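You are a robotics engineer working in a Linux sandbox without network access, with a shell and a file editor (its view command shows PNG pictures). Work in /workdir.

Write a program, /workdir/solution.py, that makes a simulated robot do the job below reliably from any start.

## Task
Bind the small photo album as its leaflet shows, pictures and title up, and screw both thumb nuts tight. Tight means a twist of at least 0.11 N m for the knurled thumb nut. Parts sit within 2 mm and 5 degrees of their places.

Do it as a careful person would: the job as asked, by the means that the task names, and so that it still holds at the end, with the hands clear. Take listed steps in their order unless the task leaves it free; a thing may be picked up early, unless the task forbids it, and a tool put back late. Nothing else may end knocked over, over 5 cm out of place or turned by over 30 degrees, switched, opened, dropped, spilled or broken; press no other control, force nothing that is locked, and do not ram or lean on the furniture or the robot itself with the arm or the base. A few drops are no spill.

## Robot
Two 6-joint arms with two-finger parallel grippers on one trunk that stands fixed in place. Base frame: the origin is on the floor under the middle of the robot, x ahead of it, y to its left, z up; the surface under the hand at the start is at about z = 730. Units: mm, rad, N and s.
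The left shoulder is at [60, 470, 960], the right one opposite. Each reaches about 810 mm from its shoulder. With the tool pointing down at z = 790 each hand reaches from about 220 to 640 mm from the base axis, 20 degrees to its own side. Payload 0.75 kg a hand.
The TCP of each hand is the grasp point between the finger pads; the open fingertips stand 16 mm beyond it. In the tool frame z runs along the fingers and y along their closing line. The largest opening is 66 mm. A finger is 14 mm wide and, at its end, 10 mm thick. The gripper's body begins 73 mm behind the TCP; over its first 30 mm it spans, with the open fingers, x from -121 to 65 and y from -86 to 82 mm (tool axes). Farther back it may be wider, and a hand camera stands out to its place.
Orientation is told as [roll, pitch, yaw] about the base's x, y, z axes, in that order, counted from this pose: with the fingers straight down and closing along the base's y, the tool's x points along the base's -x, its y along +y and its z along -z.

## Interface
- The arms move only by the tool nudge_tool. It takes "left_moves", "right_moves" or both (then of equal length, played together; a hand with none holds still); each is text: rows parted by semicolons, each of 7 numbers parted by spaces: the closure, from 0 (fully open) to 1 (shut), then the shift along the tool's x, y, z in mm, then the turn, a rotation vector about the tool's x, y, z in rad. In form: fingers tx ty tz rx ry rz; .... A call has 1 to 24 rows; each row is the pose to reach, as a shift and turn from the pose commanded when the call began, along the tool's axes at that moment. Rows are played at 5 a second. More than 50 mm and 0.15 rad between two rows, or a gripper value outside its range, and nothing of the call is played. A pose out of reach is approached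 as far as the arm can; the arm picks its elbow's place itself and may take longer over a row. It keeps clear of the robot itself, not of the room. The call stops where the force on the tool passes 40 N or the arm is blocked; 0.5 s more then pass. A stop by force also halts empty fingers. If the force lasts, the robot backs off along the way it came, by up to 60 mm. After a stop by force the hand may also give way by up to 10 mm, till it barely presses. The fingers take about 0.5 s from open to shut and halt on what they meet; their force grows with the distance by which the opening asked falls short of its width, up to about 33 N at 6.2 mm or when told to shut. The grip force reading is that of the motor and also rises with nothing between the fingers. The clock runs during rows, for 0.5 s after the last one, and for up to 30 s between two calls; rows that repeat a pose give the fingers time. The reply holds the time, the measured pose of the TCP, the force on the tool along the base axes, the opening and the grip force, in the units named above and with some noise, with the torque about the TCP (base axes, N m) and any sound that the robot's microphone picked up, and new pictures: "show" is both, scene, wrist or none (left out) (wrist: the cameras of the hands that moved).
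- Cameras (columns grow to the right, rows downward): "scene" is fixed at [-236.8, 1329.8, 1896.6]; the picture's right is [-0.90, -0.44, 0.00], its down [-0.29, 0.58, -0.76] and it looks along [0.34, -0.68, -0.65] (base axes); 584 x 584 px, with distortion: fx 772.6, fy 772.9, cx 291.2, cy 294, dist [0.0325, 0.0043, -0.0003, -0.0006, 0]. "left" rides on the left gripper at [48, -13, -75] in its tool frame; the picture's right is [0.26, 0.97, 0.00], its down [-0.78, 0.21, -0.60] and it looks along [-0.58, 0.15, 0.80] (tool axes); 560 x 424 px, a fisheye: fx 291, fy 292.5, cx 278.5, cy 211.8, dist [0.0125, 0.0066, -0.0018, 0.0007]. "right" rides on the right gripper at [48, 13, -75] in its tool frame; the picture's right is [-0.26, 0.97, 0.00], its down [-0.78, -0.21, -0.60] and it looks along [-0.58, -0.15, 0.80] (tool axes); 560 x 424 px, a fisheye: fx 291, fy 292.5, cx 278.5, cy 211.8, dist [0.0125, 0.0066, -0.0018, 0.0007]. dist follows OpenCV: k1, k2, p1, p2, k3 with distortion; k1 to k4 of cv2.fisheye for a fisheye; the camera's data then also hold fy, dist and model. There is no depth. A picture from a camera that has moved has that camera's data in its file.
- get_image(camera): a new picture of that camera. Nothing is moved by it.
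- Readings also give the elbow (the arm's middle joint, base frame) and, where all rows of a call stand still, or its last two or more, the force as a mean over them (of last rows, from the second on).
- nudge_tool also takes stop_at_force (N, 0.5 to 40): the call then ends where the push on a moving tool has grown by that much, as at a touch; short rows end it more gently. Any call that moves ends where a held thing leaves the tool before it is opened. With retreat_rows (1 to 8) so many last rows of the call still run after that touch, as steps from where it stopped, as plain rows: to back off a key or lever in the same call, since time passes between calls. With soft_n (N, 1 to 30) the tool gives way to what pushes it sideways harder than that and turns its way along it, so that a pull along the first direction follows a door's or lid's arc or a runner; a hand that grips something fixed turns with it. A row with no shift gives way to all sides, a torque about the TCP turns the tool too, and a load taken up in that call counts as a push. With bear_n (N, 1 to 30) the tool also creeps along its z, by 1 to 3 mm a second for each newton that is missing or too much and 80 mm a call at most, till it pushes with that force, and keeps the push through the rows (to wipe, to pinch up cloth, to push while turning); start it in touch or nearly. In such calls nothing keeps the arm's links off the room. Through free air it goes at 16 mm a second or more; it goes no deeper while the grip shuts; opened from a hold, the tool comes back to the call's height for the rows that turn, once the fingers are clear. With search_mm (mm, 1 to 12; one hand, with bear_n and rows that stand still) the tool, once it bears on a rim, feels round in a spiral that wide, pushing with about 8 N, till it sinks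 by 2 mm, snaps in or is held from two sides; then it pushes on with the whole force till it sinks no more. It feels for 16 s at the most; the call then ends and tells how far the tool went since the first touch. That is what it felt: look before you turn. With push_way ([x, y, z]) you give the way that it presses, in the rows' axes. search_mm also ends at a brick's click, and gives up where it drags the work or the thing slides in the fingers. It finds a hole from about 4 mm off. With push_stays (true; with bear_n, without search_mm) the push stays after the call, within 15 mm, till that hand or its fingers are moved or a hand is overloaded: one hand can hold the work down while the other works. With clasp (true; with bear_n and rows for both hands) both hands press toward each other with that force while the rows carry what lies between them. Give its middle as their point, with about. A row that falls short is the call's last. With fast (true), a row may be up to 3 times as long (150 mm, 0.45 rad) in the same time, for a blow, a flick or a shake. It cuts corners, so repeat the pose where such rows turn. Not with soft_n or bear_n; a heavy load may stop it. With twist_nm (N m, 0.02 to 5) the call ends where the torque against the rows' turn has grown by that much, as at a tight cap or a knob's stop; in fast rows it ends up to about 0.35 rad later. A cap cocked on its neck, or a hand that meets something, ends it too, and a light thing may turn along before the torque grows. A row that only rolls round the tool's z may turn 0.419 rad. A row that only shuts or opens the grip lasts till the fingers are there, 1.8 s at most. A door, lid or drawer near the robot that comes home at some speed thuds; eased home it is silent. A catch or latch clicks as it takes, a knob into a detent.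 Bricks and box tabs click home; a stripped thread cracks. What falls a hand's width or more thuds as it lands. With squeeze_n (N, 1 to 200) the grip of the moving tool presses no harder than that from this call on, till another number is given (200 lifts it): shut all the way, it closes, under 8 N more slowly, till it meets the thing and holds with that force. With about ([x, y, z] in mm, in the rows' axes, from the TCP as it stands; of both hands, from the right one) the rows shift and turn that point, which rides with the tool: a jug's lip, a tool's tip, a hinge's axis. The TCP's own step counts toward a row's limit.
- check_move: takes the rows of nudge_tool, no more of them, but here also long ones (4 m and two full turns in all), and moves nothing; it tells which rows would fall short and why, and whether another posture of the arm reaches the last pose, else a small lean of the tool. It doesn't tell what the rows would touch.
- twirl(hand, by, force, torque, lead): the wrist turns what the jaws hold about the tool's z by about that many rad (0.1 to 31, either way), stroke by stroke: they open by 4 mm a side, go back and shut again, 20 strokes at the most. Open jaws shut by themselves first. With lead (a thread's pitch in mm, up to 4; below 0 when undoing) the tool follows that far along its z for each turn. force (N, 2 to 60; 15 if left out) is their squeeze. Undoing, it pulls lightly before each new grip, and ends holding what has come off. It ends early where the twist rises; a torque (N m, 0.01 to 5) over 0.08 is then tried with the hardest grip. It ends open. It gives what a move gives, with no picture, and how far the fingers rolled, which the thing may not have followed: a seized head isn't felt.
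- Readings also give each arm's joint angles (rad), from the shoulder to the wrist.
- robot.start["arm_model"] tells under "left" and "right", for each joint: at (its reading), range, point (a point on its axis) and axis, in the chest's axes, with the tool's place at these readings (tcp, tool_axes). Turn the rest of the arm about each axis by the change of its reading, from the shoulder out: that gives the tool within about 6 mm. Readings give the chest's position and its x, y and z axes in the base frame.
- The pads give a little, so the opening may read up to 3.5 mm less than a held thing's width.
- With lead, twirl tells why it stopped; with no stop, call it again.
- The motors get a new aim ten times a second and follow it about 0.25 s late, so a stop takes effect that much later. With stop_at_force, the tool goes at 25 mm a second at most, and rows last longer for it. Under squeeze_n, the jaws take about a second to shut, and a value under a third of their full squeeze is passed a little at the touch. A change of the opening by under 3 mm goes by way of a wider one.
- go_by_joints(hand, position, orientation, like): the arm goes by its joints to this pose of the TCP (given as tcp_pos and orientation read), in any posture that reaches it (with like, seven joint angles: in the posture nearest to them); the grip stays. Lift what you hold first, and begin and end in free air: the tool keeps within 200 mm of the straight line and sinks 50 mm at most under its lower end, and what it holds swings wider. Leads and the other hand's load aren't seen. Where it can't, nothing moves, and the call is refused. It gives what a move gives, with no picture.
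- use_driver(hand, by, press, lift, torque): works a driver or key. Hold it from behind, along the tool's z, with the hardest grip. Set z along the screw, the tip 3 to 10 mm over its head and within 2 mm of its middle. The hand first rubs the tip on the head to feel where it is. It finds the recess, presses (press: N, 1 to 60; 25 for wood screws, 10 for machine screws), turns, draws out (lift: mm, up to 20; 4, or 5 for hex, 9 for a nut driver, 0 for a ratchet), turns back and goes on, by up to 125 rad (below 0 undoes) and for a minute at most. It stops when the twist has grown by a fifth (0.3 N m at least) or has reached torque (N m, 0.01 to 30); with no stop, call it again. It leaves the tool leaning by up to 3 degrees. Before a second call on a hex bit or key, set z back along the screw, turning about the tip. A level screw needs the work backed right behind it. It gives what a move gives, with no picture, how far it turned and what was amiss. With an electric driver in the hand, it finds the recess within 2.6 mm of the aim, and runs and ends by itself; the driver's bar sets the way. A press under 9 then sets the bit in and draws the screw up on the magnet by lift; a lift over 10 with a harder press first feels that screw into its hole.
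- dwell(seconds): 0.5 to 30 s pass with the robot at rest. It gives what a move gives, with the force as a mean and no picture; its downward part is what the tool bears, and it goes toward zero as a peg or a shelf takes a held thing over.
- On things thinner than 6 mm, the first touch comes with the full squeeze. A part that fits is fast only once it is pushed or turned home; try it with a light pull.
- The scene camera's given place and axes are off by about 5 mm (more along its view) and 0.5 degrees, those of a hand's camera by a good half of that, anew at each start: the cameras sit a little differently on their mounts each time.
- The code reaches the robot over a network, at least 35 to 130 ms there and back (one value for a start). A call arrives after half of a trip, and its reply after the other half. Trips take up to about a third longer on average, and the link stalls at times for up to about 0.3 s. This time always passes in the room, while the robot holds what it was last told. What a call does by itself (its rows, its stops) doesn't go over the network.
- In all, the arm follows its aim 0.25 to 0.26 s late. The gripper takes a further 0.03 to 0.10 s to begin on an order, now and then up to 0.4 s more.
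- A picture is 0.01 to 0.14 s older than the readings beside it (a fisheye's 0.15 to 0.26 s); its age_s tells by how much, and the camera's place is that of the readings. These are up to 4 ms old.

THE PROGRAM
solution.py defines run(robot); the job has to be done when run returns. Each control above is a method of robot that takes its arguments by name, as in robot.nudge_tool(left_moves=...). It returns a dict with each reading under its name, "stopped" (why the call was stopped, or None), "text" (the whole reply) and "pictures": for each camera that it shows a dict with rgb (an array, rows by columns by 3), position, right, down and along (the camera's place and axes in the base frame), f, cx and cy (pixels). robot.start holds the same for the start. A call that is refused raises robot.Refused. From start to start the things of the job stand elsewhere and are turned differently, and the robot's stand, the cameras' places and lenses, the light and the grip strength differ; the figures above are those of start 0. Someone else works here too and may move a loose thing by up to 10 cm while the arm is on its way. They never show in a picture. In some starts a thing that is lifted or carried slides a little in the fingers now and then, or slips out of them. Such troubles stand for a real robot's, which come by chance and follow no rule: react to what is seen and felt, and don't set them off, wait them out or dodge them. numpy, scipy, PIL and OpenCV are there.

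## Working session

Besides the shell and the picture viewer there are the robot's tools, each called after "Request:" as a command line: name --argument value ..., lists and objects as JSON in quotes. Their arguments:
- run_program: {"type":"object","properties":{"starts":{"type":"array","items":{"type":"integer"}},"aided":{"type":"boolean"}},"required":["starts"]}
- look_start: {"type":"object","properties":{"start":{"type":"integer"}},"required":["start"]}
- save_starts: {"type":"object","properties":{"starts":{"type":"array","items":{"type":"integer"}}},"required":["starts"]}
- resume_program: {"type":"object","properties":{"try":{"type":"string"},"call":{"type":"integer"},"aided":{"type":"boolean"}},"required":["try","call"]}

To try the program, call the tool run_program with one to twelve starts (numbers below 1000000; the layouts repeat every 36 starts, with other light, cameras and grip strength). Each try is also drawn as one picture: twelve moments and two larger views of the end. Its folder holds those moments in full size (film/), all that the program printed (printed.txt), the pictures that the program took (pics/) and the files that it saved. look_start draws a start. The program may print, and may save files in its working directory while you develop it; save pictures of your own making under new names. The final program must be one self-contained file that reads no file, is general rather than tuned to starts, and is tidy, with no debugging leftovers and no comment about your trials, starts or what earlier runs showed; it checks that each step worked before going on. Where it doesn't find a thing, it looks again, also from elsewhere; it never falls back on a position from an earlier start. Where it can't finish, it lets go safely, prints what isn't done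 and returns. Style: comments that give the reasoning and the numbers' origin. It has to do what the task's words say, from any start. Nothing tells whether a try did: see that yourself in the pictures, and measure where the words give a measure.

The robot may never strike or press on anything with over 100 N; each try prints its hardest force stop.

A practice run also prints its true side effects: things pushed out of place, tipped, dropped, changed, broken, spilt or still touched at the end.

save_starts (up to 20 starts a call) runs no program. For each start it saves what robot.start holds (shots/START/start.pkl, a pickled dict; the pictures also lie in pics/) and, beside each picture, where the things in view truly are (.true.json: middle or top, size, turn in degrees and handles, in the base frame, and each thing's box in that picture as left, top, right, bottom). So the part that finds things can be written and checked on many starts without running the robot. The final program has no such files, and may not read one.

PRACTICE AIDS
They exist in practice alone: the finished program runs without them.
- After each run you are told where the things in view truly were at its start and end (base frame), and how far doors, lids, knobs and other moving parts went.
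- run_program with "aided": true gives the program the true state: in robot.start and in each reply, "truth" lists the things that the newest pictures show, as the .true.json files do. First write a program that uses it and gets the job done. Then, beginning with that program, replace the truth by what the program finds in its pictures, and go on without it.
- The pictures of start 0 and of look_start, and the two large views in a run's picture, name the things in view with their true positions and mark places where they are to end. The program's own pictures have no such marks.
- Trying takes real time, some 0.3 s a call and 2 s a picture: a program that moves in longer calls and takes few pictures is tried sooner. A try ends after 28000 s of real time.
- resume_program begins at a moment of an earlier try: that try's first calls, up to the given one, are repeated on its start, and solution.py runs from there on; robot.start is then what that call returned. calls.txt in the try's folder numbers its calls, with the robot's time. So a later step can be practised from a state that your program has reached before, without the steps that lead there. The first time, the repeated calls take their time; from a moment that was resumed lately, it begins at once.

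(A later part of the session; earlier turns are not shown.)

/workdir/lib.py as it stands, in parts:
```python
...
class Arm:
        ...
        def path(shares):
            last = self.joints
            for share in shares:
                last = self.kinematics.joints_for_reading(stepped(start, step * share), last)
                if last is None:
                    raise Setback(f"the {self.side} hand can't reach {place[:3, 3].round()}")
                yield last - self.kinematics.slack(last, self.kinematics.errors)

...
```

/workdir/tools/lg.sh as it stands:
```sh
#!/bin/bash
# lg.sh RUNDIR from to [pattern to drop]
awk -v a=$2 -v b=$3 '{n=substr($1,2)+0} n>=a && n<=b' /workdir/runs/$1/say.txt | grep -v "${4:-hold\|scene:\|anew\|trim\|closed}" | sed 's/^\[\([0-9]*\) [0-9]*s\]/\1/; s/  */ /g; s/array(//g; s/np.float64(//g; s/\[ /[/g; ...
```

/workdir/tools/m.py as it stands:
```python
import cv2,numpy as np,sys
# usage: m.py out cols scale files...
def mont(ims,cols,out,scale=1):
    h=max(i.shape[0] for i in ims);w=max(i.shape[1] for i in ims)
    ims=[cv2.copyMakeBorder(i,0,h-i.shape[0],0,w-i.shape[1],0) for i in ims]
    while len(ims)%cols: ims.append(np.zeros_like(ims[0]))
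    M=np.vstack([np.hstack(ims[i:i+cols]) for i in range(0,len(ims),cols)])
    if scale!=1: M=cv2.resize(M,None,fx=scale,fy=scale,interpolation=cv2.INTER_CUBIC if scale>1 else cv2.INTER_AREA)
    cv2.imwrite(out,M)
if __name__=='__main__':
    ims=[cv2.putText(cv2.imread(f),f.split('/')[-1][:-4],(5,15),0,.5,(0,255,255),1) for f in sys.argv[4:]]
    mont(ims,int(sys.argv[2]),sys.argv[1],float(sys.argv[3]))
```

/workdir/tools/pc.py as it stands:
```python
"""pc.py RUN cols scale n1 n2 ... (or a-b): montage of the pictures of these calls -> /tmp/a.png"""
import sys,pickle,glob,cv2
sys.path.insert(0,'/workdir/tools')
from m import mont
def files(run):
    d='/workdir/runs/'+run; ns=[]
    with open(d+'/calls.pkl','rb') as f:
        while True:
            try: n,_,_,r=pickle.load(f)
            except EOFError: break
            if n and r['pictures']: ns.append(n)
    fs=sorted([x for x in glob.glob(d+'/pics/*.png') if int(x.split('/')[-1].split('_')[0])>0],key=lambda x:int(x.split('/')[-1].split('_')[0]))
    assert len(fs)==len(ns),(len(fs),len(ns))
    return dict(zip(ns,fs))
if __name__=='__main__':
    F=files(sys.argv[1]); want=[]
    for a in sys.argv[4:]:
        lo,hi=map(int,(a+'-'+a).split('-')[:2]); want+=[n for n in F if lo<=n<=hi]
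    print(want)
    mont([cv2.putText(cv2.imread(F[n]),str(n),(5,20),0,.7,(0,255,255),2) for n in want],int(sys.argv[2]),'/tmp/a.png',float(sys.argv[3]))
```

```bash
cd /workdir; W=200 tools/lg.sh 023_start16 484 1200 'hold\|scene:\|anew\|trim\|closed' | head -150
```

```text
484 PLACED front cover ([1.6, 0.5, -1.1, 0.2, 0.5, 0.3]), 276, 0.7))
484 DONE front cover
484 PLAN Grasp thumb nut left cost 0.1 at [464.3 73.4 731.2 -0.2 -0. 0.] n52 off -0 tilt 5 ask 0 lift 0.0 direct
490 unseen
493 PLAN Grasp thumb nut left cost 0.7 at [473.8 17.7 729.8 1.8 0.5 0.] n52 off -1 tilt 10 ask -1 lift 0.0 direct
504 down [3.6 -0.6 2.3 -0.1 0.4 0.2]
515 gauge 0.1
518 over [-0.4 0.2 8.4 0.1 0.3 0.2]
521 in [0.1 -0.1 -0.8 0.1 0.1 0.1]
525 DONE thumb nut
543 0 free [0.35 0.16 -3.58] [0.44 -0.54 -4.99] 0.09 22.2
555 1 free [-0.17 0.37 -0.8] [-0.68 0.37 -0.1] 0.04 22.3
564 2 free [-0.38 -0.03 0.41] [-0.57 -0.13 0.31] 0.03 22.0
573 3 free [-0.58 -0.53 1.82] [-0.88 -0.63 1.82] 0.04 21.5
582 4 free [-0.69 -0.83 2.32] [-0.98 -0.23 2.42] 0.0 21.8
593 5 free [0. -1.22 1.11] [0.82 -0.92 0.62] 0.03 21.8
603 6 free [0.21 -0.52 1.91] [0.01 -0.92 2.02] 0.09 22.2
611 ! nudge_tool stopped in row 5 (left hand): the torque grew by the amount asked
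611 7 STOP [-0.19 -1.03 2.42] [-1. -1.62 2.62] at 2.18
624 ! nudge_tool stopped in row 12 (left hand): the torque grew by the amount asked
624 8 STOP [-0.18 0.07 0.1] [-0.68 0.26 -0.9] at 2.12
637 ! nudge_tool stopped in row 13 (left hand): the torque grew by the amount asked
637 9 STOP [-1.05 1.05 -2.7] [-0.43 1.24 -2.98] at 2.09
650 10 free [-0.62 0.18 2.27] [-0.71 0.28 1.68] 0.13 22.1
657 ! nudge_tool stopped in row 6 (left hand): the torque grew by the amount asked
657 11 STOP [0.31 -0.23 0.9] [-0.9 -0.43 1.09] at 2.04
670 ! nudge_tool stopped in row 14 (left hand): the torque grew by the amount asked
670 12 STOP [-0.56 -0.25 -0.28] [-1.57 -0.45 -0.18] at 1.97
679 ! nudge_tool stopped in row 14 (left hand): the torque grew by the amount asked
679 13 STOP [-1.51 1.52 -3.78] [-0.81 2.12 -2.68] at 2.01
691 ! nudge_tool stopped in row 14 (left hand): the torque grew by the amount asked
691 14 STOP [-1.58 1.96 -0.33] [0.52 4.07 0.25] at 2.03
702 ! nudge_tool stopped in row 15 (left hand): the torque grew by the amount asked
702 15 STOP [-0.81 0.28 0.98] [-0.71 0.28 1.18] at 1.96
706 SETBACK the nut doesn't come tight
731 ! nudge_tool stopped in row 14 (left hand): the torque grew by the amount asked
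731 0 STOP [-0.77 0.15 -5.72] [-1.16 0.64 -7.82] at -2.82
748 ! nudge_tool stopped in row 16 (left hand): the torque grew by the amount asked
748 1 STOP [-0.29 -1.52 0.82] [-1.79 -0.83 1.01] at 1.87
761 ! nudge_tool stopped in row 16 (left hand): the torque grew by the amount asked
761 2 STOP [-1.03 0.44 -6.09] [-0.32 1.14 -5.99] at 1.89
772 SETBACK there is no nut on the post
783 DONE thumb nut
794 ! nudge_tool stopped in row 7 (left hand): the torque grew by the amount asked
794 0 STOP [-0.98 0.56 -3.62] [0.63 2.56 -4.64] at 1.87
806 ! nudge_tool stopped in row 16 (left hand): the torque grew by the amount asked
806 1 STOP [-0.64 -0.06 -6.29] [-1.05 -0.16 -5.89] at 1.87
818 ! nudge_tool stopped in row 16 (left hand): the torque grew by the amount asked
818 2 STOP [-0.61 0.18 0.77] [-0.41 0.98 1.17] at 1.84
827 ! nudge_tool stopped in row 16 (left hand): the torque grew by the amount asked
827 3 STOP [-0.29 -0.33 -0.5] [-0.88 0.17 -0.2] at 1.82
837 ! nudge_tool stopped in row 7 (left hand): the torque grew by the amount asked
837 4 STOP [-0.55 0.05 -1.78] [-0.76 0.25 -1.29] at 2.48
841 PLAN Grasp thumb nut left cost 0.9 at [445.4 -31.9 728.5 -0.5 -1.4 -0.] n61 off -1 tilt 15 ask -1 lift 0.2 direct
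853 down [-0.3 -0.1 -0. 0.1 0.1 -0.1]
864 gauge 0.4
868 over [0.4 0. 8.1 0. -0.3 -0.1]
870 in [-0.3 0.6 0.4 0.1 -0.4 -0.]
874 DONE thumb nut
889 0 free [-0.52 -0.47 -1.86] [-0.52 -0.28 -2.77] 0.03 21.7
898 1 free [-0.71 -0.18 -2.57] [-0.9 -0.07 -2.66] 0.07 21.9
908 2 free [-0.29 -0.27 -2.25] [-0.19 0.13 -1.94] 0.04 21.6
917 3 free [-0.17 0.24 -1.84] [-0.56 0.34 -1.63] 0.0 22.1
927 4 free [-0.05 -0.25 -1.71] [-0.35 0.05 -1.41] 0.01 22.1
936 5 free [-0.24 0.05 -1.11] [-0.23 0.05 -0.8] -0.03 22.2
945 ! nudge_tool stopped in row 13 (left hand): the torque grew by the amount asked
945 6 STOP [-0.64 0.15 -0.6] [-0.52 0.05 -0.39] at -2.34
953 7 free [-0.24 0.26 0.5] [0.18 0.77 0.81] 0.13 22.1
961 8 free [-0.53 0.96 1.2] [-0.72 0.65 -1.51] 0.11 22.1
971 9 free [-0.23 0.45 -1.2] [0.37 0.26 -0.5] 0.11 21.9
980 10 free [0.16 0.36 -0.1] [0.06 0.16 0.91] 0.15 21.9
989 11 free [-0.14 0.26 1.51] [0.08 0.57 1.71] 0.13 22.1
997 ! nudge_tool stopped in row 5 (left hand): the torque grew by the amount asked
997 12 STOP [0.39 0.77 1.82] [0.79 1.08 2.12] at 2.21
1007 13 free [-0.3 0.57 2.33] [0.1 0.58 2.53] 0.19 22.2
1014 ! nudge_tool stopped in row 5 (left hand): the held thing left the tool
1014 14 STOP [0.29 0.28 2.94] [5.56 12.63 3.25] at -0.77
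1028 15 free [-0.23 0.03 2.78] [0.77 0.14 3.58] 0.07 21.8
1031 SETBACK the nut doesn't come tight
1053 ! nudge_tool stopped in row 6 (left hand): the torque grew by the amount asked
1053 0 STOP [-0.27 -0.28 -1.19] [0.04 -0.28 -2.49] at 2.13
1060 ! nudge_tool stopped in row 12 (left hand): the torque grew by the amount asked
1060 1 STOP [-0.16 -0.68 -2.18] [0.65 0.23 -1.98] at 2.11
1067 2 free [0.26 -0.27 -1.57] [0.86 -0.07 -1.36] 0.07 21.9
1075 3 free [0.37 -0.47 -1.16] [0.38 -0.67 -0.95] 0.13 21.6
1083 ! nudge_tool stopped in row 6 (left hand): the torque grew by the amount asked
1083 4 STOP [0.37 -0.27 -0.55] [0.37 -0.46 -0.55] at 2.03
1090 ! nudge_tool stopped in row 14 (left hand): the torque grew by the amount asked
1090 5 STOP [-0.03 -0.17 -0.36] [0.67 -0.16 -0.25] at 2.03
1101 ! nudge_tool stopped in row 14 (left hand): the torque grew by the amount asked
1101 6 STOP [-0.33 0.23 0.94] [0.28 0.54 1.05] at 2.06
1111 7 free [-0.02 0.44 1.65] [0.59 0.15 1.77] 0.07 21.7
1119 8 free [0.48 -0.25 2.07] [-0.18 0.34 -1.64] 0.24 21.9
1128 9 free [-0.1 0.53 -1.25] [0.21 -0.06 -0.83] 0.17 21.9
1137 10 free [-0. 0.04 -0.44] [0.42 0.15 0.28] 0.17 22.2
1145 ! nudge_tool stopped in row 7 (left hand): the torque grew by the amount asked
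1145 11 STOP [0.12 0.75 0.77] [0.81 1.95 0.56] at 1.87
1153 12 free [-0.07 0.25 1.29] [0.84 0.56 1.4] 0.07 21.7
1160 13 free [0.63 0.06 1.9] [1.05 -0.33 2.12] 0.19 21.7
1171 ! nudge_tool stopped in row 3 (left hand): the held thing left the tool
1171 14 STOP [-0.86 1.06 2.99] [-0.18 0.48 6.41] at -0.12
1180 ! nudge_tool stopped in row 15 (left hand): the torque grew by the amount asked
1180 15 STOP [0.01 0.23 1.61] [0.2 1.23 2.09] at 1.94
1184 SETBACK the nut doesn't come tight
```

```bash
cd /workdir; W=200 tools/lg.sh 023_start35 659 1200 'hold\|scene:\|anew\|trim\|closed' | head -120
```

```text
659 PLACED front cover ([0.4, 0. , -1.9, -0.4, -0. , -0.3]), 289, 0.75))
659 DONE front cover
659 PLAN Grasp thumb nut right cost 0.7 at [299.9 -310.1 727.6 0.3 2.8 0.] n111 off 1 tilt -15 ask -2 lift 1.1 direct
671 down [-0.2 -0.5 0.5 -0.2 0.3 0.2]
683 gauge -2.5
692 over [-0.4 -0.6 6. 0.1 -0.1 0.3]
694 in [-0.4 0.4 0.3 0.3 0. 0.3]
698 DONE thumb nut
715 0 free [0.8 0.49 0.12] [0.61 0.5 -1.02] 0.07 25.9
724 1 free [0.63 0.37 -0.33] [0.64 0.36 -0.23] 0.01 26.0
734 2 free [-0.36 0.16 0.51] [0.54 -0.15 0.69] 0.02 25.7
743 3 free [0.8 0.29 1.25] [1.14 -0.15 1.36] 0.06 26.3
753 4 free [0.49 0.49 2.16] [0.81 0.47 2.46] 0.01 26.1
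762 5 free [1.26 0.51 2.83] [0.81 0.26 3.15] 0.0 26.0
773 ! nudge_tool stopped in row 13 (right hand): the torque grew by the amount asked
773 6 STOP [0.62 0.29 1.57] [0.46 0.85 1.78] at -2.46
785 ! nudge_tool stopped in row 11 (right hand): the torque grew by the amount asked
785 7 STOP [0.05 0.25 2.5] [0.16 0.24 2.6] at 2.22
791 ! nudge_tool stopped in row 3 (right hand): the held thing left the tool
791 SETBACK the right hand was stopped in row 3 (right hand): the held thing left the tool
814 ! nudge_tool stopped in row 5 (right hand): the torque grew by the amount asked
814 0 STOP [-0.19 0.01 -0.44] [-0.66 0.2 -1.71] at 2.14
821 ! nudge_tool stopped in row 12 (right hand): the torque grew by the amount asked
821 1 STOP [-0.39 0.02 -1.32] [0.23 -0.3 -1.13] at 2.09
830 2 free [0.11 0.01 -0.65] [0.42 -0.4 -0.44] 0.12 25.9
836 ! nudge_tool stopped in row 13 (right hand): the torque grew by the amount asked
836 3 STOP [0.51 -0.6 -0.15] [0.24 -0.02 0.06] at 0.49
843 ! nudge_tool stopped in row 13 (right hand): the torque grew by the amount asked
843 4 STOP [-0.16 0.38 0.84] [0.31 0.1 0.83] at 2.10
850 ! nudge_tool stopped in row 14 (right hand): the torque grew by the amount asked
850 5 STOP [0.21 0.1 1.13] [1.1 -0.5 1.22] at 2.00
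859 ! nudge_tool stopped in row 13 (right hand): the torque grew by the amount asked
859 6 STOP [-0.36 0.26 1.83] [-0.24 0.33 1.91] at 2.03
866 ! nudge_tool stopped in row 8 (right hand): the held thing left the tool
866 7 STOP [0.23 0.35 2.71] [2.43 0.52 5.92] at 2.42
876 8 free [-0.78 -0.21 1.3] [0.05 -0.12 -0.98] 0.08 25.9
883 9 free [0.39 0.02 -0.61] [0.03 0.39 -0.1] 0.16 26.3
891 ! nudge_tool stopped in row 13 (right hand): the torque grew by the amount asked
891 10 STOP [0.59 0.52 0.58] [0.38 0.83 0.68] at 0.36
898 ! nudge_tool stopped in row 15 (right hand): the torque grew by the amount asked
898 11 STOP [0.16 0.24 1.07] [0.58 -0.18 1.18] at 1.96
906 ! nudge_tool stopped in row 15 (right hand): the torque grew by the amount asked
906 12 STOP [0.14 -0.05 1.78] [1.01 -0.63 1.96] at 1.95
917 ! nudge_tool stopped in row 6 (right hand): the held thing left the tool
917 13 STOP [0.45 0.01 2.78] [1.73 0.9 6.16] at 2.62
926 ! nudge_tool stopped in row 16 (right hand): the torque grew by the amount asked
926 14 STOP [-0.4 -0.49 0.85] [-0.56 0.08 1.15] at 1.91
933 15 free [0.11 -0.1 1.71] [0.62 -0.62 2.03] -0.05 25.9
936 SETBACK the nut doesn't come tight
959 ! nudge_tool stopped in row 3 (right hand): the torque grew by the amount asked
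959 0 STOP [-0.14 -0.25 -0.33] [-0.79 0.12 -1.38] at 2.43
967 ! nudge_tool stopped in row 16 (right hand): the torque grew by the amount asked
967 1 STOP [0.39 -0.27 -0.91] [0.52 -0.3 -0.61] at 1.83
974 ! nudge_tool stopped in row 16 (right hand): the torque grew by the amount asked
974 2 STOP [0.38 0.33 -0.23] [1.67 -0.57 -0.36] at 1.86
983 ! nudge_tool stopped in row 8 (right hand): the torque grew by the amount asked
983 3 STOP [-0.17 -0.53 0.61] [-0.16 -0.14 0.69] at 2.43
987 PLAN Grasp thumb nut right cost 1.1 at [293.7 -359.9 728.4 0.7 -1.5 0.1] n60 off 2 tilt -15 ask -0 lift 0.2 direct
1001 down [-0.3 0.3 -0.9 -0.5 -0.5 0.2]
1012 gauge -2.0
1017 over [-0.2 -0.2 8.6 -0.4 -0.2 0.4]
1019 in [-0.4 0.8 0.1 -0.3 -0.2 0.3]
1023 DONE thumb nut
1040 0 free [-0.03 -0.23 -2.85] [0.38 -0.33 -3.83] 0.0 25.8
1049 1 free [0.81 0.25 -2.86] [0.41 -0.15 -2.65] 0.05 25.5
1059 2 free [-0.56 -0.27 -1.59] [0.3 -0.95 -1.08] 0.03 26.0
1068 3 free [0.72 0.34 -0.13] [0.63 0.23 -0.22] 0.05 26.2
1078 4 free [0.82 0.23 0.37] [0.26 -0.08 1.01] 0.01 26.0
1087 5 free [0.88 0.2 1.89] [0.68 -0.2 1.39] 0.02 25.6
1096 6 free [1.58 0.9 1.94] [0.63 0.08 2.09] 0.15 26.3
1104 SETBACK there is no nut on the post
1115 DONE thumb nut
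1126 0 free [0.25 0.32 0.94] [0.47 -0.08 -1.82] 0.12 25.8
1134 ! nudge_tool stopped in row 3 (right hand): the torque grew by the amount asked
1134 1 STOP [0.78 0.51 -0.95] [1.07 0.61 -0.97] at 2.76
1144 ! nudge_tool stopped in row 3 (right hand): the torque grew by the amount asked
1144 2 STOP [0.69 0.1 -0.45] [0.59 0.2 -0.46] at 2.80
```

```bash
cd /workdir; ls runs/023_start16 | head -20; cat runs/023_start16/printed.txt | tail -30 | cut -c1-400; sed -n '611p;624p;637p' runs/023_start16/calls.txt | cut -c1-300
```

```text
cal.pkl
calls.pkl
calls.txt
film
film.png
pics
printed.txt
say.txt
solution.py
9 {60.0: np.True_, -60.0: False} setbacks 9 calls 2023 cpu 138
611 1158.5 s nudge_tool
624 1179.4 s nudge_tool
637 1199.7 s nudge_tool
```

```bash
cd /workdir; cat > exp/tq.py <<'EOF'
import sys,pickle,numpy as np
sys.path.insert(0,'/workdir/exp')
def load(d):
    out=[]
    with open(d+'/calls.pkl','rb') as f:
        while True:
            try: out.append(pickle.load(f))
            except EOFError: break
    return out
C=load('/workdir/runs/'+sys.argv[1]); a,b=map(int,sys.argv[2].split('-'))
for n,name,args,r in C[a:b+1]:
    h=args.get('hand') or ('left' if 'left_moves' in args else 'right')
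    rows=args.get(h+'_moves','').split(';')
    print(n,name[:5],len(rows),'cl',rows[0][:4],'t%.1f'%r['time'],'q6 %.3f'%r[h+'_joint angles'][6],'w',r[h+'_gripper_width'],'gf',r[h+'_gripper_force'],'F',r[h+'_wrist_force'],'M',r[h+'_ft_torque'],'z',r[h+'_tcp_pos'][2],(r['stopped'] or '')[:60], 'tw' if 'twist_nm' in args else '')
EOF
python exp/tq.py 023_start16 596-660
```

```text
596 nudge 7 cl 0.59 t1131.7 q6 -0.192 w 27.4 gf 0.1 F [2.2, -2.4, -0.6] M [0.04, 0.02, 0.0] z 794.4  
597 nudge 7 cl 0.59 t1133.8 q6 2.461 w 27.4 gf 0.0 F [0.4, -0.9, -0.5] M [-0.14, 0.0, 0.01] z 794.6  
598 nudge 2 cl 0.59 t1134.8 q6 2.845 w 27.4 gf 0.0 F [2.1, -3.4, -0.1] M [0.07, 0.11, 0.0] z 794.6  
599 nudge 4 cl 0.59 t1136.4 q6 2.850 w 27.4 gf 0.1 F [1.7, -1.9, -1.4] M [-0.18, -0.14, -0.06] z 794.9  
600 nudge 2 cl 0.59 t1137.4 q6 2.850 w 27.4 gf 0.0 F [-2.3, 2.5, -1.2] M [-0.02, -0.02, 0.01] z 795.1  
601 nudge 3 cl 1.00 t1138.9 q6 2.850 w 16.6 gf 22.0 F [-3.0, 3.6, 0.7] M [-0.11, -0.1, 0.0] z 795.3  
602 nudge 13 cl 1.00 t1142.1 q6 0.009 w 16.5 gf 22.2 F [5.8, -7.4, 4.0] M [0.14, 0.24, 0.04] z 794.7  tw
603 nudge 14 cl 1.00 t1146.4 q6 -2.845 w 17.0 gf 22.2 F [-1.6, 1.1, 0.2] M [0.17, 0.04, 0.09] z 795.4  tw
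604 nudge 2 cl 1.00 t1147.4 q6 -2.847 w 17.0 gf 21.6 F [2.2, -2.4, -0.2] M [0.1, 0.05, 0.01] z 795.4  
605 nudge 3 cl 0.59 t1148.9 q6 -2.847 w 26.9 gf 0.0 F [2.6, -2.4, -0.7] M [0.09, 0.05, 0.02] z 795.5  
606 nudge 7 cl 0.59 t1150.9 q6 -0.197 w 26.9 gf 0.1 F [-0.5, 1.2, -1.1] M [-0.13, -0.07, -0.01] z 795.7  
607 nudge 7 cl 0.59 t1153.0 q6 2.459 w 26.9 gf 0.1 F [-1.2, 0.7, -1.2] M [-0.09, -0.04, -0.02] z 795.8  
608 nudge 2 cl 0.59 t1154.0 q6 2.845 w 26.9 gf 0.2 F [-0.4, 0.0, -1.4] M [0.01, 0.07, 0.0] z 795.7  
609 nudge 2 cl 0.59 t1155.1 q6 2.847 w 26.9 gf 0.1 F [-0.4, -0.2, -0.7] M [0.02, 0.06, -0.02] z 795.8  
610 nudge 3 cl 1.00 t1156.5 q6 2.847 w 16.6 gf 22.2 F [6.2, -7.5, 0.2] M [0.22, 0.18, 0.02] z 795.8  
611 nudge 13 cl 1.00 t1158.5 q6 2.178 w 16.7 gf 21.7 F [-4.5, 7.2, 0.8] M [-0.21, -0.17, 0.0] z 796.0 stopped in row 5 (left hand): the torque grew by the amount  tw
612 go_by 1 cl  t1159.4 q6 2.183 w 16.6 gf 21.8 F [4.7, -7.2, 1.3] M [0.2, 0.12, 0.01] z 795.9  
613 nudge 2 cl 1.00 t1160.4 q6 2.183 w 16.6 gf 21.9 F [5.9, -7.0, 0.5] M [0.21, 0.18, 0.02] z 795.9  
614 nudge 3 cl 0.59 t1161.9 q6 2.183 w 27.5 gf 0.1 F [6.1, -7.0, 0.0] M [0.19, 0.15, 0.0] z 795.9  
615 nudge 3 cl 0.59 t1163.2 q6 2.848 w 27.5 gf 0.0 F [4.2, -4.5, -0.1] M [0.08, 0.08, 0.0] z 795.9  
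616 nudge 4 cl 0.59 t1164.6 q6 2.847 w 27.5 gf 0.1 F [-1.4, 1.3, -3.8] M [-0.23, -0.13, 0.06] z 807.3  
617 nudge 5 cl 0.59 t1166.3 q6 2.852 w 27.5 gf 0.1 F [-8.3, 11.7, 0.1] M [-0.13, -0.07, 0.01] z 794.3  
618 nudge 4 cl 0.59 t1167.8 q6 2.855 w 27.5 gf 0.0 F [1.4, -1.6, 1.7] M [0.18, 0.05, -0.06] z 794.1  
619 nudge 4 cl 0.59 t1169.4 q6 2.855 w 27.5 gf 0.0 F [-2.5, 3.2, 0.6] M [-0.08, -0.04, -0.01] z 793.9  
620 nudge 4 cl 0.59 t1170.9 q6 2.855 w 27.5 gf 0.0 F [-3.5, 4.1, 0.8] M [0.01, 0.04, 0.03] z 793.8  
621 nudge 2 cl 0.59 t1171.9 q6 2.855 w 27.5 gf 0.1 F [7.6, -8.3, -0.7] M [0.2, 0.18, -0.03] z 793.7  
622 nudge 3 cl 1.00 t1173.4 q6 2.855 w 16.5 gf 22.2 F [7.8, -7.3, 0.1] M [0.11, 0.25, 0.01] z 793.5  
623 nudge 4 cl 1.00 t1174.9 q6 2.855 w 16.5 gf 22.0 F [5.0, -7.2, 8.2] M [0.21, 0.16, 0.01] z 793.5  
624 nudge 23 cl 1.00 t1179.4 q6 2.115 w 16.6 gf 21.3 F [-4.1, 5.6, 0.3] M [-0.21, -0.19, -0.06] z 792.5 stopped in row 12 (left hand): the torque grew by the amount tw
625 go_by 1 cl  t1180.2 q6 2.117 w 16.6 gf 22.1 F [5.7, -6.5, 1.2] M [0.15, 0.08, 0.03] z 792.4  
626 nudge 2 cl 1.00 t1181.3 q6 2.117 w 16.6 gf 22.4 F [8.6, -11.6, 1.6] M [0.25, 0.19, 0.05] z 792.4  
627 nudge 3 cl 0.59 t1182.7 q6 2.119 w 27.3 gf 0.1 F [6.9, -8.4, -1.1] M [0.21, 0.14, 0.0] z 790.9  
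628 nudge 3 cl 0.59 t1184.0 q6 2.845 w 27.3 gf 0.1 F [0.1, 1.3, -2.1] M [-0.12, -0.07, -0.04] z 791.1  
629 nudge 4 cl 0.59 t1185.4 q6 2.847 w 27.3 gf 0.1 F [5.0, -6.7, -0.4] M [0.2, 0.14, 0.01] z 791.2  
630 nudge 4 cl 0.59 t1186.8 q6 2.847 w 27.3 gf 0.1 F [6.4, -8.2, -1.9] M [-0.06, 0.03, -0.01] z 791.4  
631 nudge 4 cl 0.59 t1188.3 q6 2.847 w 27.3 gf 0.0 F [-2.6, 2.2, -1.9] M [-0.1, -0.12, -0.02] z 791.7  
632 nudge 4 cl 0.59 t1189.7 q6 2.847 w 27.3 gf 0.1 F [1.1, -2.0, -1.8] M [0.0, -0.09, -0.01] z 791.9  
633 nudge 4 cl 0.59 t1191.2 q6 2.847 w 27.3 gf 0.1 F [2.9, -3.4, -0.5] M [-0.13, -0.04, 0.03] z 792.0  
634 nudge 4 cl 0.59 t1192.7 q6 2.852 w 27.3 gf 0.0 F [1.9, -3.2, -1.6] M [0.02, -0.06, -0.01] z 792.2  
635 nudge 2 cl 0.59 t1193.8 q6 2.852 w 27.3 gf 0.1 F [6.8, -8.6, -0.6] M [0.19, 0.14, -0.01] z 790.6  
636 nudge 3 cl 1.00 t1195.2 q6 2.852 w 16.4 gf 21.6 F [1.2, -3.0, 0.4] M [0.08, 0.02, -0.03] z 790.7  
637 nudge 23 cl 1.00 t1199.7 q6 2.089 w 16.6 gf 22.0 F [-3.8, 5.1, -0.1] M [-0.22, -0.15, -0.04] z 790.4 stopped in row 13 (left hand): the torque grew by the amount tw
638 go_by 1 cl  t1200.5 q6 2.094 w 16.3 gf 22.0 F [8.8, -10.4, 2.6] M [0.17, 0.08, 0.07] z 790.3  
639 nudge 2 cl 1.00 t1201.6 q6 2.094 w 16.3 gf 21.9 F [8.4, -9.4, 1.0] M [0.16, 0.1, 0.03] z 790.2  
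640 nudge 3 cl 0.59 t1203.0 q6 2.094 w 27.6 gf 0.0 F [5.3, -7.2, -1.1] M [0.18, 0.16, -0.01] z 788.5  
641 nudge 3 cl 0.59 t1204.3 q6 2.852 w 27.6 gf 0.1 F [0.2, -0.9, -2.1] M [-0.24, -0.14, 0.03] z 788.2  
642 nudge 5 cl 0.59 t1206.0 q6 2.848 w 27.6 gf 0.0 F [-1.7, 2.8, -3.1] M [-0.17, -0.09, -0.03] z 810.0  
643 nudge 5 cl 0.59 t1207.7 q6 2.848 w 27.6 gf 0.0 F [-7.7, 10.2, 2.0] M [0.17, 0.11, 0.01] z 798.1  
644 nudge 4 cl 0.59 t1209.1 q6 2.848 w 27.6 gf 0.1 F [-3.9, 4.3, 1.7] M [-0.13, -0.17, -0.01] z 797.9  
645 nudge 4 cl 0.59 t1210.5 q6 2.848 w 27.6 gf 0.1 F [1.0, -1.2, 1.1] M [-0.06, -0.03, -0.01] z 798.0  
646 nudge 4 cl 0.59 t1212.0 q6 2.850 w 27.6 gf 0.0 F [-5.6, 7.8, 0.6] M [-0.23, -0.15, -0.01] z 797.7  
647 nudge 4 cl 0.59 t1213.4 q6 2.850 w 27.6 gf 0.0 F [1.0, -2.7, 1.8] M [-0.07, -0.06, -0.03] z 797.2  
648 nudge 2 cl 0.59 t1214.5 q6 2.850 w 27.6 gf 0.0 F [7.7, -9.0, -1.7] M [0.16, 0.15, 0.02] z 795.6  
649 nudge 3 cl 1.00 t1215.9 q6 2.850 w 16.4 gf 22.1 F [1.5, -1.2, 0.5] M [0.01, 0.04, 0.0] z 795.7  
650 nudge 23 cl 1.00 t1222.8 q6 1.361 w 16.5 gf 22.1 F [4.5, -4.5, 0.3] M [0.12, 0.14, 0.13] z 795.1  tw
651 nudge 2 cl 1.00 t1223.9 q6 1.360 w 16.5 gf 21.7 F [9.1, -11.2, 0.6] M [0.26, 0.17, 0.02] z 794.9  
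652 nudge 3 cl 0.59 t1226.2 q6 1.360 w 27.6 gf 0.0 F [-5.2, 5.4, 0.0] M [-0.19, -0.16, -0.02] z 795.2  
653 nudge 5 cl 0.59 t1227.8 q6 2.848 w 27.6 gf 0.1 F [4.7, -6.8, -0.3] M [0.17, 0.11, -0.01] z 795.3  
654 nudge 4 cl 0.59 t1229.2 q6 2.850 w 27.6 gf 0.1 F [5.7, -7.7, -0.8] M [0.19, 0.2, -0.01] z 795.1  
655 nudge 2 cl 0.59 t1230.3 q6 2.850 w 27.6 gf 0.1 F [6.5, -8.7, -0.6] M [0.13, 0.18, 0.01] z 794.6  
656 nudge 3 cl 1.00 t1231.8 q6 2.850 w 16.5 gf 22.5 F [8.7, -10.2, 0.5] M [0.2, 0.18, -0.03] z 794.3  
657 nudge 13 cl 1.00 t1233.9 q6 2.042 w 16.5 gf 21.9 F [-6.6, 8.3, 1.1] M [-0.22, -0.11, 0.02] z 794.5 stopped in row 6 (left hand): the torque grew by the amount  tw
658 go_by 1 cl  t1234.8 q6 2.049 w 16.2 gf 22.6 F [8.4, -11.3, 3.0] M [0.26, 0.18, 0.13] z 794.4  
659 nudge 2 cl 1.00 t1235.8 q6 2.051 w 16.2 gf 22.6 F [8.0, -10.1, 3.4] M [0.25, 0.18, 0.04] z 794.4  
660 nudge 3 cl 0.59 t1237.3 q6 2.051 w 27.4 gf 0.2 F [6.6, -8.2, -1.3] M [0.2, 0.16, 0.0] z 792.8  
```

```bash
cd /workdir; for r in 022_start3 022_start11 023_start10 022_start10; do echo == $r; grep "free \[\|STOP \[\|SETBACK" runs/$r/say.txt | sed 's/  */ /g' | cut -c1-110 | grep -v " [0-4] free"; done
```

```text
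== 022_start3
[300 61s] SETBACK the right hand was stopped in row 2 (right hand): the held thing left the tool; the commande
[481 83s] SETBACK there is no nut on the post
[583 91s] 5 free [ 0.03 -0.01 0.24] [-0.48 0.19 0.44] 0.07 32.1
[592 91s] 6 STOP [-0.07 -0.51 0.92] [ 0.32 -0.8 1.03] at -1.96
[601 91s] 7 STOP [-0.38 0.17 2.23] [-0.38 0.08 2.33] at 2.80
[622 95s] SETBACK the fingers missed the thumb nut
[745 102s] 5 free [ 1.19 -0.89 0.44] [ 1.81 -0.51 0.37] 0.03 31.7
[756 102s] 6 free [ 0.56 -1.32 -0.55] [ 0.9 -0.83 -0.12] 0.28 31.6
[765 102s] 7 STOP [ 0.69 -0.58 1.4 ] [ 0.38 -0.85 1.46] at 2.62
[778 103s] 8 STOP [-0.41 0.51 3.59] [-0.05 1.42 3.42] at 2.69
== 022_start11
[271 70s] SETBACK the left hand was stopped in row 1 (left hand): the force on the tool passed its limit at 40
[558 98s] 5 free [-0.33 0.65 0.92] [-0.44 0.55 1.21] 0.03 22.8
[567 98s] 6 free [0.07 0.14 1.8 ] [ 0.14 -0.55 2.08] 0.04 22.5
[575 98s] 7 STOP [ 0.25 -0.45 2.88] [-1.06 -0.74 2.87] at 1.57
[585 98s] 8 STOP [ 0.07 -0.26 1.11] [-0.24 -0.14 -0.08] at 2.21
[740 112s] 5 free [ 0.62 -0.59 0.78] [ 0.74 -0.17 0.91] 0.01 23.1
[750 112s] 6 free [0.48 0.17 2.1 ] [ 1.26 -0.23 2.28] 0.17 23.0
[760 112s] 7 STOP [ 0.81 -0.38 0.83] [ 0.72 -0.26 1.05] at 1.12
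[769 112s] 8 STOP [-0.14 -0.24 1.53] [ 0.3 -0.15 1.05] at 2.71
== 023_start10
[640 104s] 5 free [-0.26 0.16 0.13] [-0.05 0.24 0.52] 0.08 28.8
[649 104s] 6 free [-0.04 1.13 0.7 ] [-0.64 1.12 1.2 ] 0.24 29.3
[659 104s] 7 STOP [-0.45 0.22 1.29] [-0.23 0.6 1.28] at 2.64
[673 105s] 8 STOP [-0.34 0.1 1.67] [-0.54 0.3 1.38] at 2.73
[789 112s] 5 free [0.06 0.76 1.77] [ 0.08 -0.03 2.18] 0.06 28.7
[798 112s] 6 STOP [ 0.89 -0.79 2.65] [ 0.76 -0.85 2.8 ] at -2.65
[811 112s] 7 STOP [ 0.7 0.12 -1.26] [ 0.69 0.33 -1.27] at 2.79
== 022_start10
[73 44s] SETBACK the blue page has slipped out
```

```bash
cd /workdir; W=230 tools/lg.sh 023_start28 295 700 'anew\|trim' | head -120
```

```text
295 PLACED spacer ([-0.8, 0.6, 1.4, -1.6, 0.4, 0.1]), 135, 0.63))
295 DONE spacer
295 PLAN Grasp yellow page left cost 0.4 at [499.8 218.1 746. 0. -0. -153.] n306 off 5 tilt -5 ask 0 lift 1.3 direct
303 PLAN Grasp spacer left cost 0.0 at [451.5 281.9 747.9 -1.1 1.2 167.9] n62 off 25 tilt 4 ask 1 lift 0.0 
315 down [-1.2 1.5 1.3 -0.1 -0.3 -0.2]
316 closed 13.9 [-0.7 1.6 1.6 -0.1 -0.2 -0.3]
318 hold [0.1 0.3 -0.2 0. 0.3 0.2] n44 0.74 13.9
318 lay down [364. 92. 736. 0. -0. -90.]
322 hold [-0.4 -0.1 0.7 -0. 0.3 -0.] n41 0.70 13.9
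328 PLAN Grasp yellow page left cost 0.1 at [502.5 216.8 747.6 0.9 0.3 -154.] n193 off 15 tilt -5 ask 0 lift 0.0 direct
335 unseen
338 search for yellow page
381 scene: yel [417, 118, 754, 13, -12, -54] n347; spa [366, 93, 743, 25, 1, -90] n163; spa [542, 356, 737, 17, 1, 75] n293; gre [488, 15, 747, 2, 0, -4] n476; fro [492, 104, 747, -2, -1, -4] n291; thu [218, 16, 730, -1, 0, 0] n11
383 PLAN Grasp yellow page left cost 0.2 at [416.8 117.6 754.5 13.3 -11.7 -53.5] n347 off 35 tilt -7 ask 0 lift 0.0 direct
395 down [1.3 -0.4 -1.2 0.1 0.5 -0.2]
396 closed 56.8 [1.2 -0.5 -0.6 0.1 0.5 -0.5]
398 hold [-0.3 -0.3 -0.2 0.2 0.3 -0.1] n124 0.69 56.8
404 hold [-0.2 -0.2 -3.4 -3.7 -6. -0.] n111 0.67 56.9
405 ! nudge_tool stopped in row 5 (left hand): the held thing left the tool
405 SETBACK the left hand was stopped in row 5 (left hand): the held thing left the tool
416 scene: yel [297, 100, 774, 22, 3, -94] n342; spa [228, 99, 748, 4, -12, 49] n127; spa [542, 356, 737, 17, 1, 75] n293; gre [488, 15, 748, 0, 0, -3] n198; fro [494, 103, 748, -1, 0, -4] n300; thu [218, 15, 730, -2, -1, 0] n68; 
416 PLAN Grasp yellow page left cost 0.6 at [297.3 99.6 773.6 22. 3.2 -94.4] n342 off 15 tilt -8 ask -3 lift 1.8 direct
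426 down [0. -0.1 1.1 0.2 -0.3 -0.8]
427 closed 56.9 [-0.4 0.5 1.1 0.1 -0.2 -0.6]
429 hold [0.1 0. -0. 0.6 2.1 -1.] n105 0.67 57.0
433 hold [-0.1 0.2 2.6 -0.5 -8.9 0.9] n108 0.68 57.1
436 hold [-0.3 0.4 4.5 -2.7 -17.1 1.3] n93 0.66 57.1
440 over [-0.4 0.2 4.5 -0.3 0.4 -0.]
442 hold [0.4 0.8 3. -5.1 -9. 1.1] n68 0.51 57.3
442 in [0.8 1.5 -6.2 -5.4 -8.6 1.2] [-17.13 0.62] lift 5.6
444 lay down [333.4 374.1 749. 0. -0. -51.]
447 hold [0. -0.1 0.8 -0.8 -3.9 0.6] n77 0.59 57.1
453 PLAN Grasp spacer left cost 0.9 at [228.4 98.7 748.7 4.5 -11.9 48.7] n127 off 45 tilt 38 ask 5 lift 1.6 
461 unseen
464 PLAN Grasp spacer left cost 0.9 at [312.6 79.6 755.3 3. -1.9 90.3] n113 off 25 tilt 3 ask 3 lift 4.1 
475 down [0.1 0.8 -1.4 -0. -0.2 0.1]
476 closed 13.9 [-0.2 -0.3 -0.8 0.2 -0.2 -0.]
477 ! nudge_tool stopped in row 5 (left hand): the held thing left the tool
477 SETBACK the left hand was stopped in row 5 (left hand): the held thing left the tool
487 scene: yel [331, 372, 746, 1, 0, -50] n116; spa [542, 355, 737, 17, 2, 76] n293; gre [487, 15, 748, 0, 0, -3] n115; fro [494, 103, 748, 0, 0, -4] n392; thu [370, 201, 730, 1, -2, 0] n83; thu [218, 15, 729, -1, -1, 0] n65 | res
487 PLAN Grasp yellow page left cost 0.9 at [331. 372. 745.9 1.1 -0.3 -49.5] n116 off 5 tilt -15 ask -0 lift 0.0 direct
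500 down [0.8 -0.7 -0.9 0.3 -0.5 -0.4]
501 closed 57.0 [-0. -0.3 -0.5 0.2 -0.9 -0.6]
503 hold [1.1 0.2 0. 0.2 -0.1 -0.3] n104 0.69 57.0
507 hold [0. -0.1 1.1 -1.7 -9.4 0.1] n105 0.72 57.1
510 hold [0. 0.5 2.2 -7.6 -12.5 -0.2] n72 0.52 56.4
516 over [-1.1 0.4 0.7 -8.4 -12.5 -0.9]
518 hold [0.2 -0.9 1.7 -1.9 5. 0.8] n88 0.65 56.1
518 in [-0. -0.5 -4.6 -10.6 -7.9 -0.5] [-16.78 -0.37] lift 3.9
520 lay down [367.6 379.6 751.2 0. -0. -66.]
523 hold [0.1 0. 0. -0.1 -0.5 0.1] n90 0.68 56.2
529 PLAN Grasp yellow page left cost 0.5 at [367.6 379.6 751.2 0. -0. -66.] n281 off 25 tilt 10 ask 0 lift 0.0 direct
542 down [0.8 -0.5 -2.3 0.5 -0. 0.2]
543 closed 57.2 [1. 0.5 -2. 0.4 -0. 0.6]
545 hold [0.2 -0.3 0.4 0.7 -0.5 0.] n113 0.66 57.0
548 ! nudge_tool stopped in row 4 (left hand): the held thing left the tool
548 SETBACK the left hand was stopped in row 4 (left hand): the held thing left the tool
559 scene: yel [305, 100, 778, 27, -3, -85] n349; spa [253, 107, 750, -2, -12, 61] n155; spa [542, 355, 737, 17, 2, 76] n293; gre [488, 15, 748, 0, -1, -3] n197; fro [494, 103, 748, 0, 0, -4] n302; thu [218, 15, 729, -1, -1, 0] n6
559 PLAN Grasp yellow page left cost 0.1 at [305.1 100.3 777.8 27. -2.7 -84.6] n349 off 25 tilt 2 ask 0 lift 0.2 direct
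571 down [0.4 0.2 -1.5 -0.2 0.3 0.3]
572 closed 57.1 [1.6 -0.7 -1.2 0.1 0.6 0.]
574 hold [0.3 -0.7 -0.3 -0.1 -0.1 0.7] n121 0.70 57.1
581 hold [-0.8 0.2 -4.2 1.9 -8.4 0.7] n41 0.24 56.8
581 hold [1.3 -0.6 -7.9 -4.9 -16.9 0.2] n113 0.69 56.8
582 ! nudge_tool stopped in row 7 (left hand): the held thing left the tool
582 SETBACK the left hand was stopped in row 7 (left hand): the held thing left the tool
593 scene: yel [304, 95, 777, 25, 0, -91] n341; spa [253, 108, 752, -22, -14, 55] n171; spa [542, 355, 737, 17, 2, 76] n293; gre [488, 14, 747, 0, -1, -3] n197; fro [494, 103, 748, 0, 0, -4] n301; thu [218, 15, 730, 0, -3, 0] n59;
594 PLAN Grasp yellow page right cost 0.6 at [304.3 94.9 777.1 25. 0.2 -90.9] n341 off 35 tilt 5 ask -0 lift 1.3 direct
607 down [-0.2 4.7 -0. -0.8 0.5 0.6]
608 closed 57.0 [-2.1 4.5 0.4 -0.9 0.1 0.6]
610 hold [-2.6 1. -0.3 -0.8 0.1 -1.1] n112 0.62 57.0
611 ! nudge_tool stopped in row 4 (right hand): the held thing left the tool
611 SETBACK the right hand was stopped in row 4 (right hand): the held thing left the tool
623 scene: yel [292, 100, 773, 23, -1, -87] n337; spa [239, 110, 749, -4, -11, 58] n158; spa [542, 355, 737, 17, 2, 76] n293; gre [488, 15, 748, -1, -1, -3] n202; fro [494, 103, 748, -1, 0, -4] n302; thu [219, 15, 730, -1, -3, 0] 
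623 PLAN Grasp yellow page left cost 4.6 at [292.4 99.9 772.6 23.4 -1.2 -87.4] n337 off 5 tilt -29 ask -3 lift 0.7 
635 down [-2. -1.2 -0.6 0.6 -0.4 -0.3]
636 closed 57.1 [-2.3 -0.9 -0.2 0.6 -0.5 -0.4]
638 hold [-0.4 0.2 -0.4 -0.4 0.1 0.1] n103 0.71 57.1
642 hold [1.3 0.6 -3.1 5.2 -6.3 -0.1] n15 0.11 54.1
642 hold [0.8 -1.4 -10. 3.2 -25.7 0.5] n94 0.59 54.1
643 lay down [501.5 192.9 783.4 0. -0. -168.]
646 hold [0.2 -0. 0.1 -0. 0.2 0.1] n97 0.64 54.0
652 PLAN Grasp spacer left cost 1.2 at [238.8 109.3 748.6 -1.8 -10.8 57.9] n158 off 55 tilt -6 ask -2 lift 1.6 
659 unseen
662 search for yellow page
```

View /workdir/runs/023_start28/film.png

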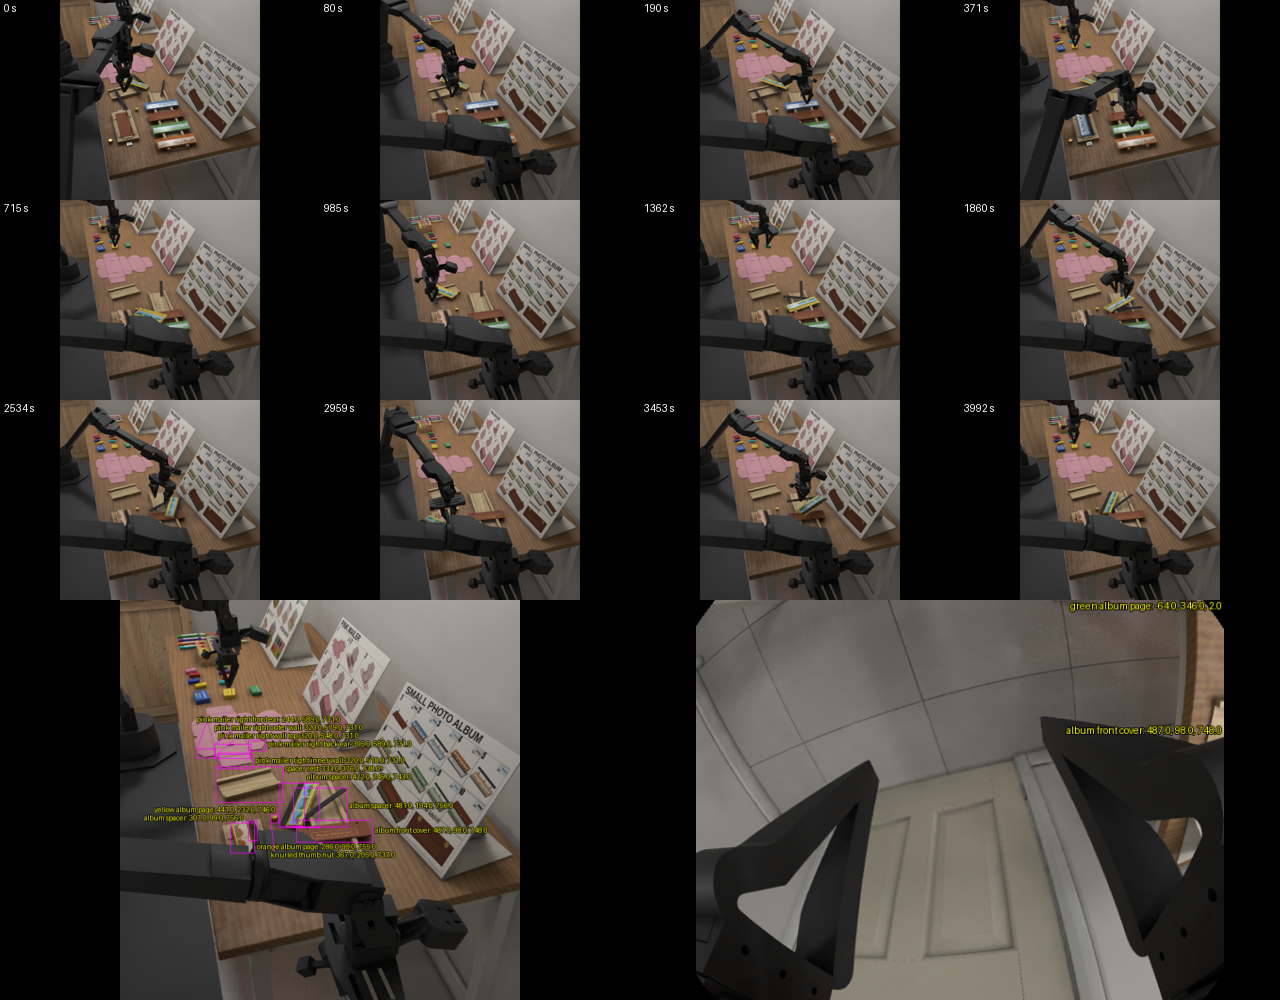

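```bash
cd /workdir; python tools/pc.py 023_start28 4 0.7 290-296 328-336 385-437
```

```text
[293, 295, 333, 335, 389, 391, 398, 404, 412, 414, 416, 419, 421, 429, 433, 436]
```

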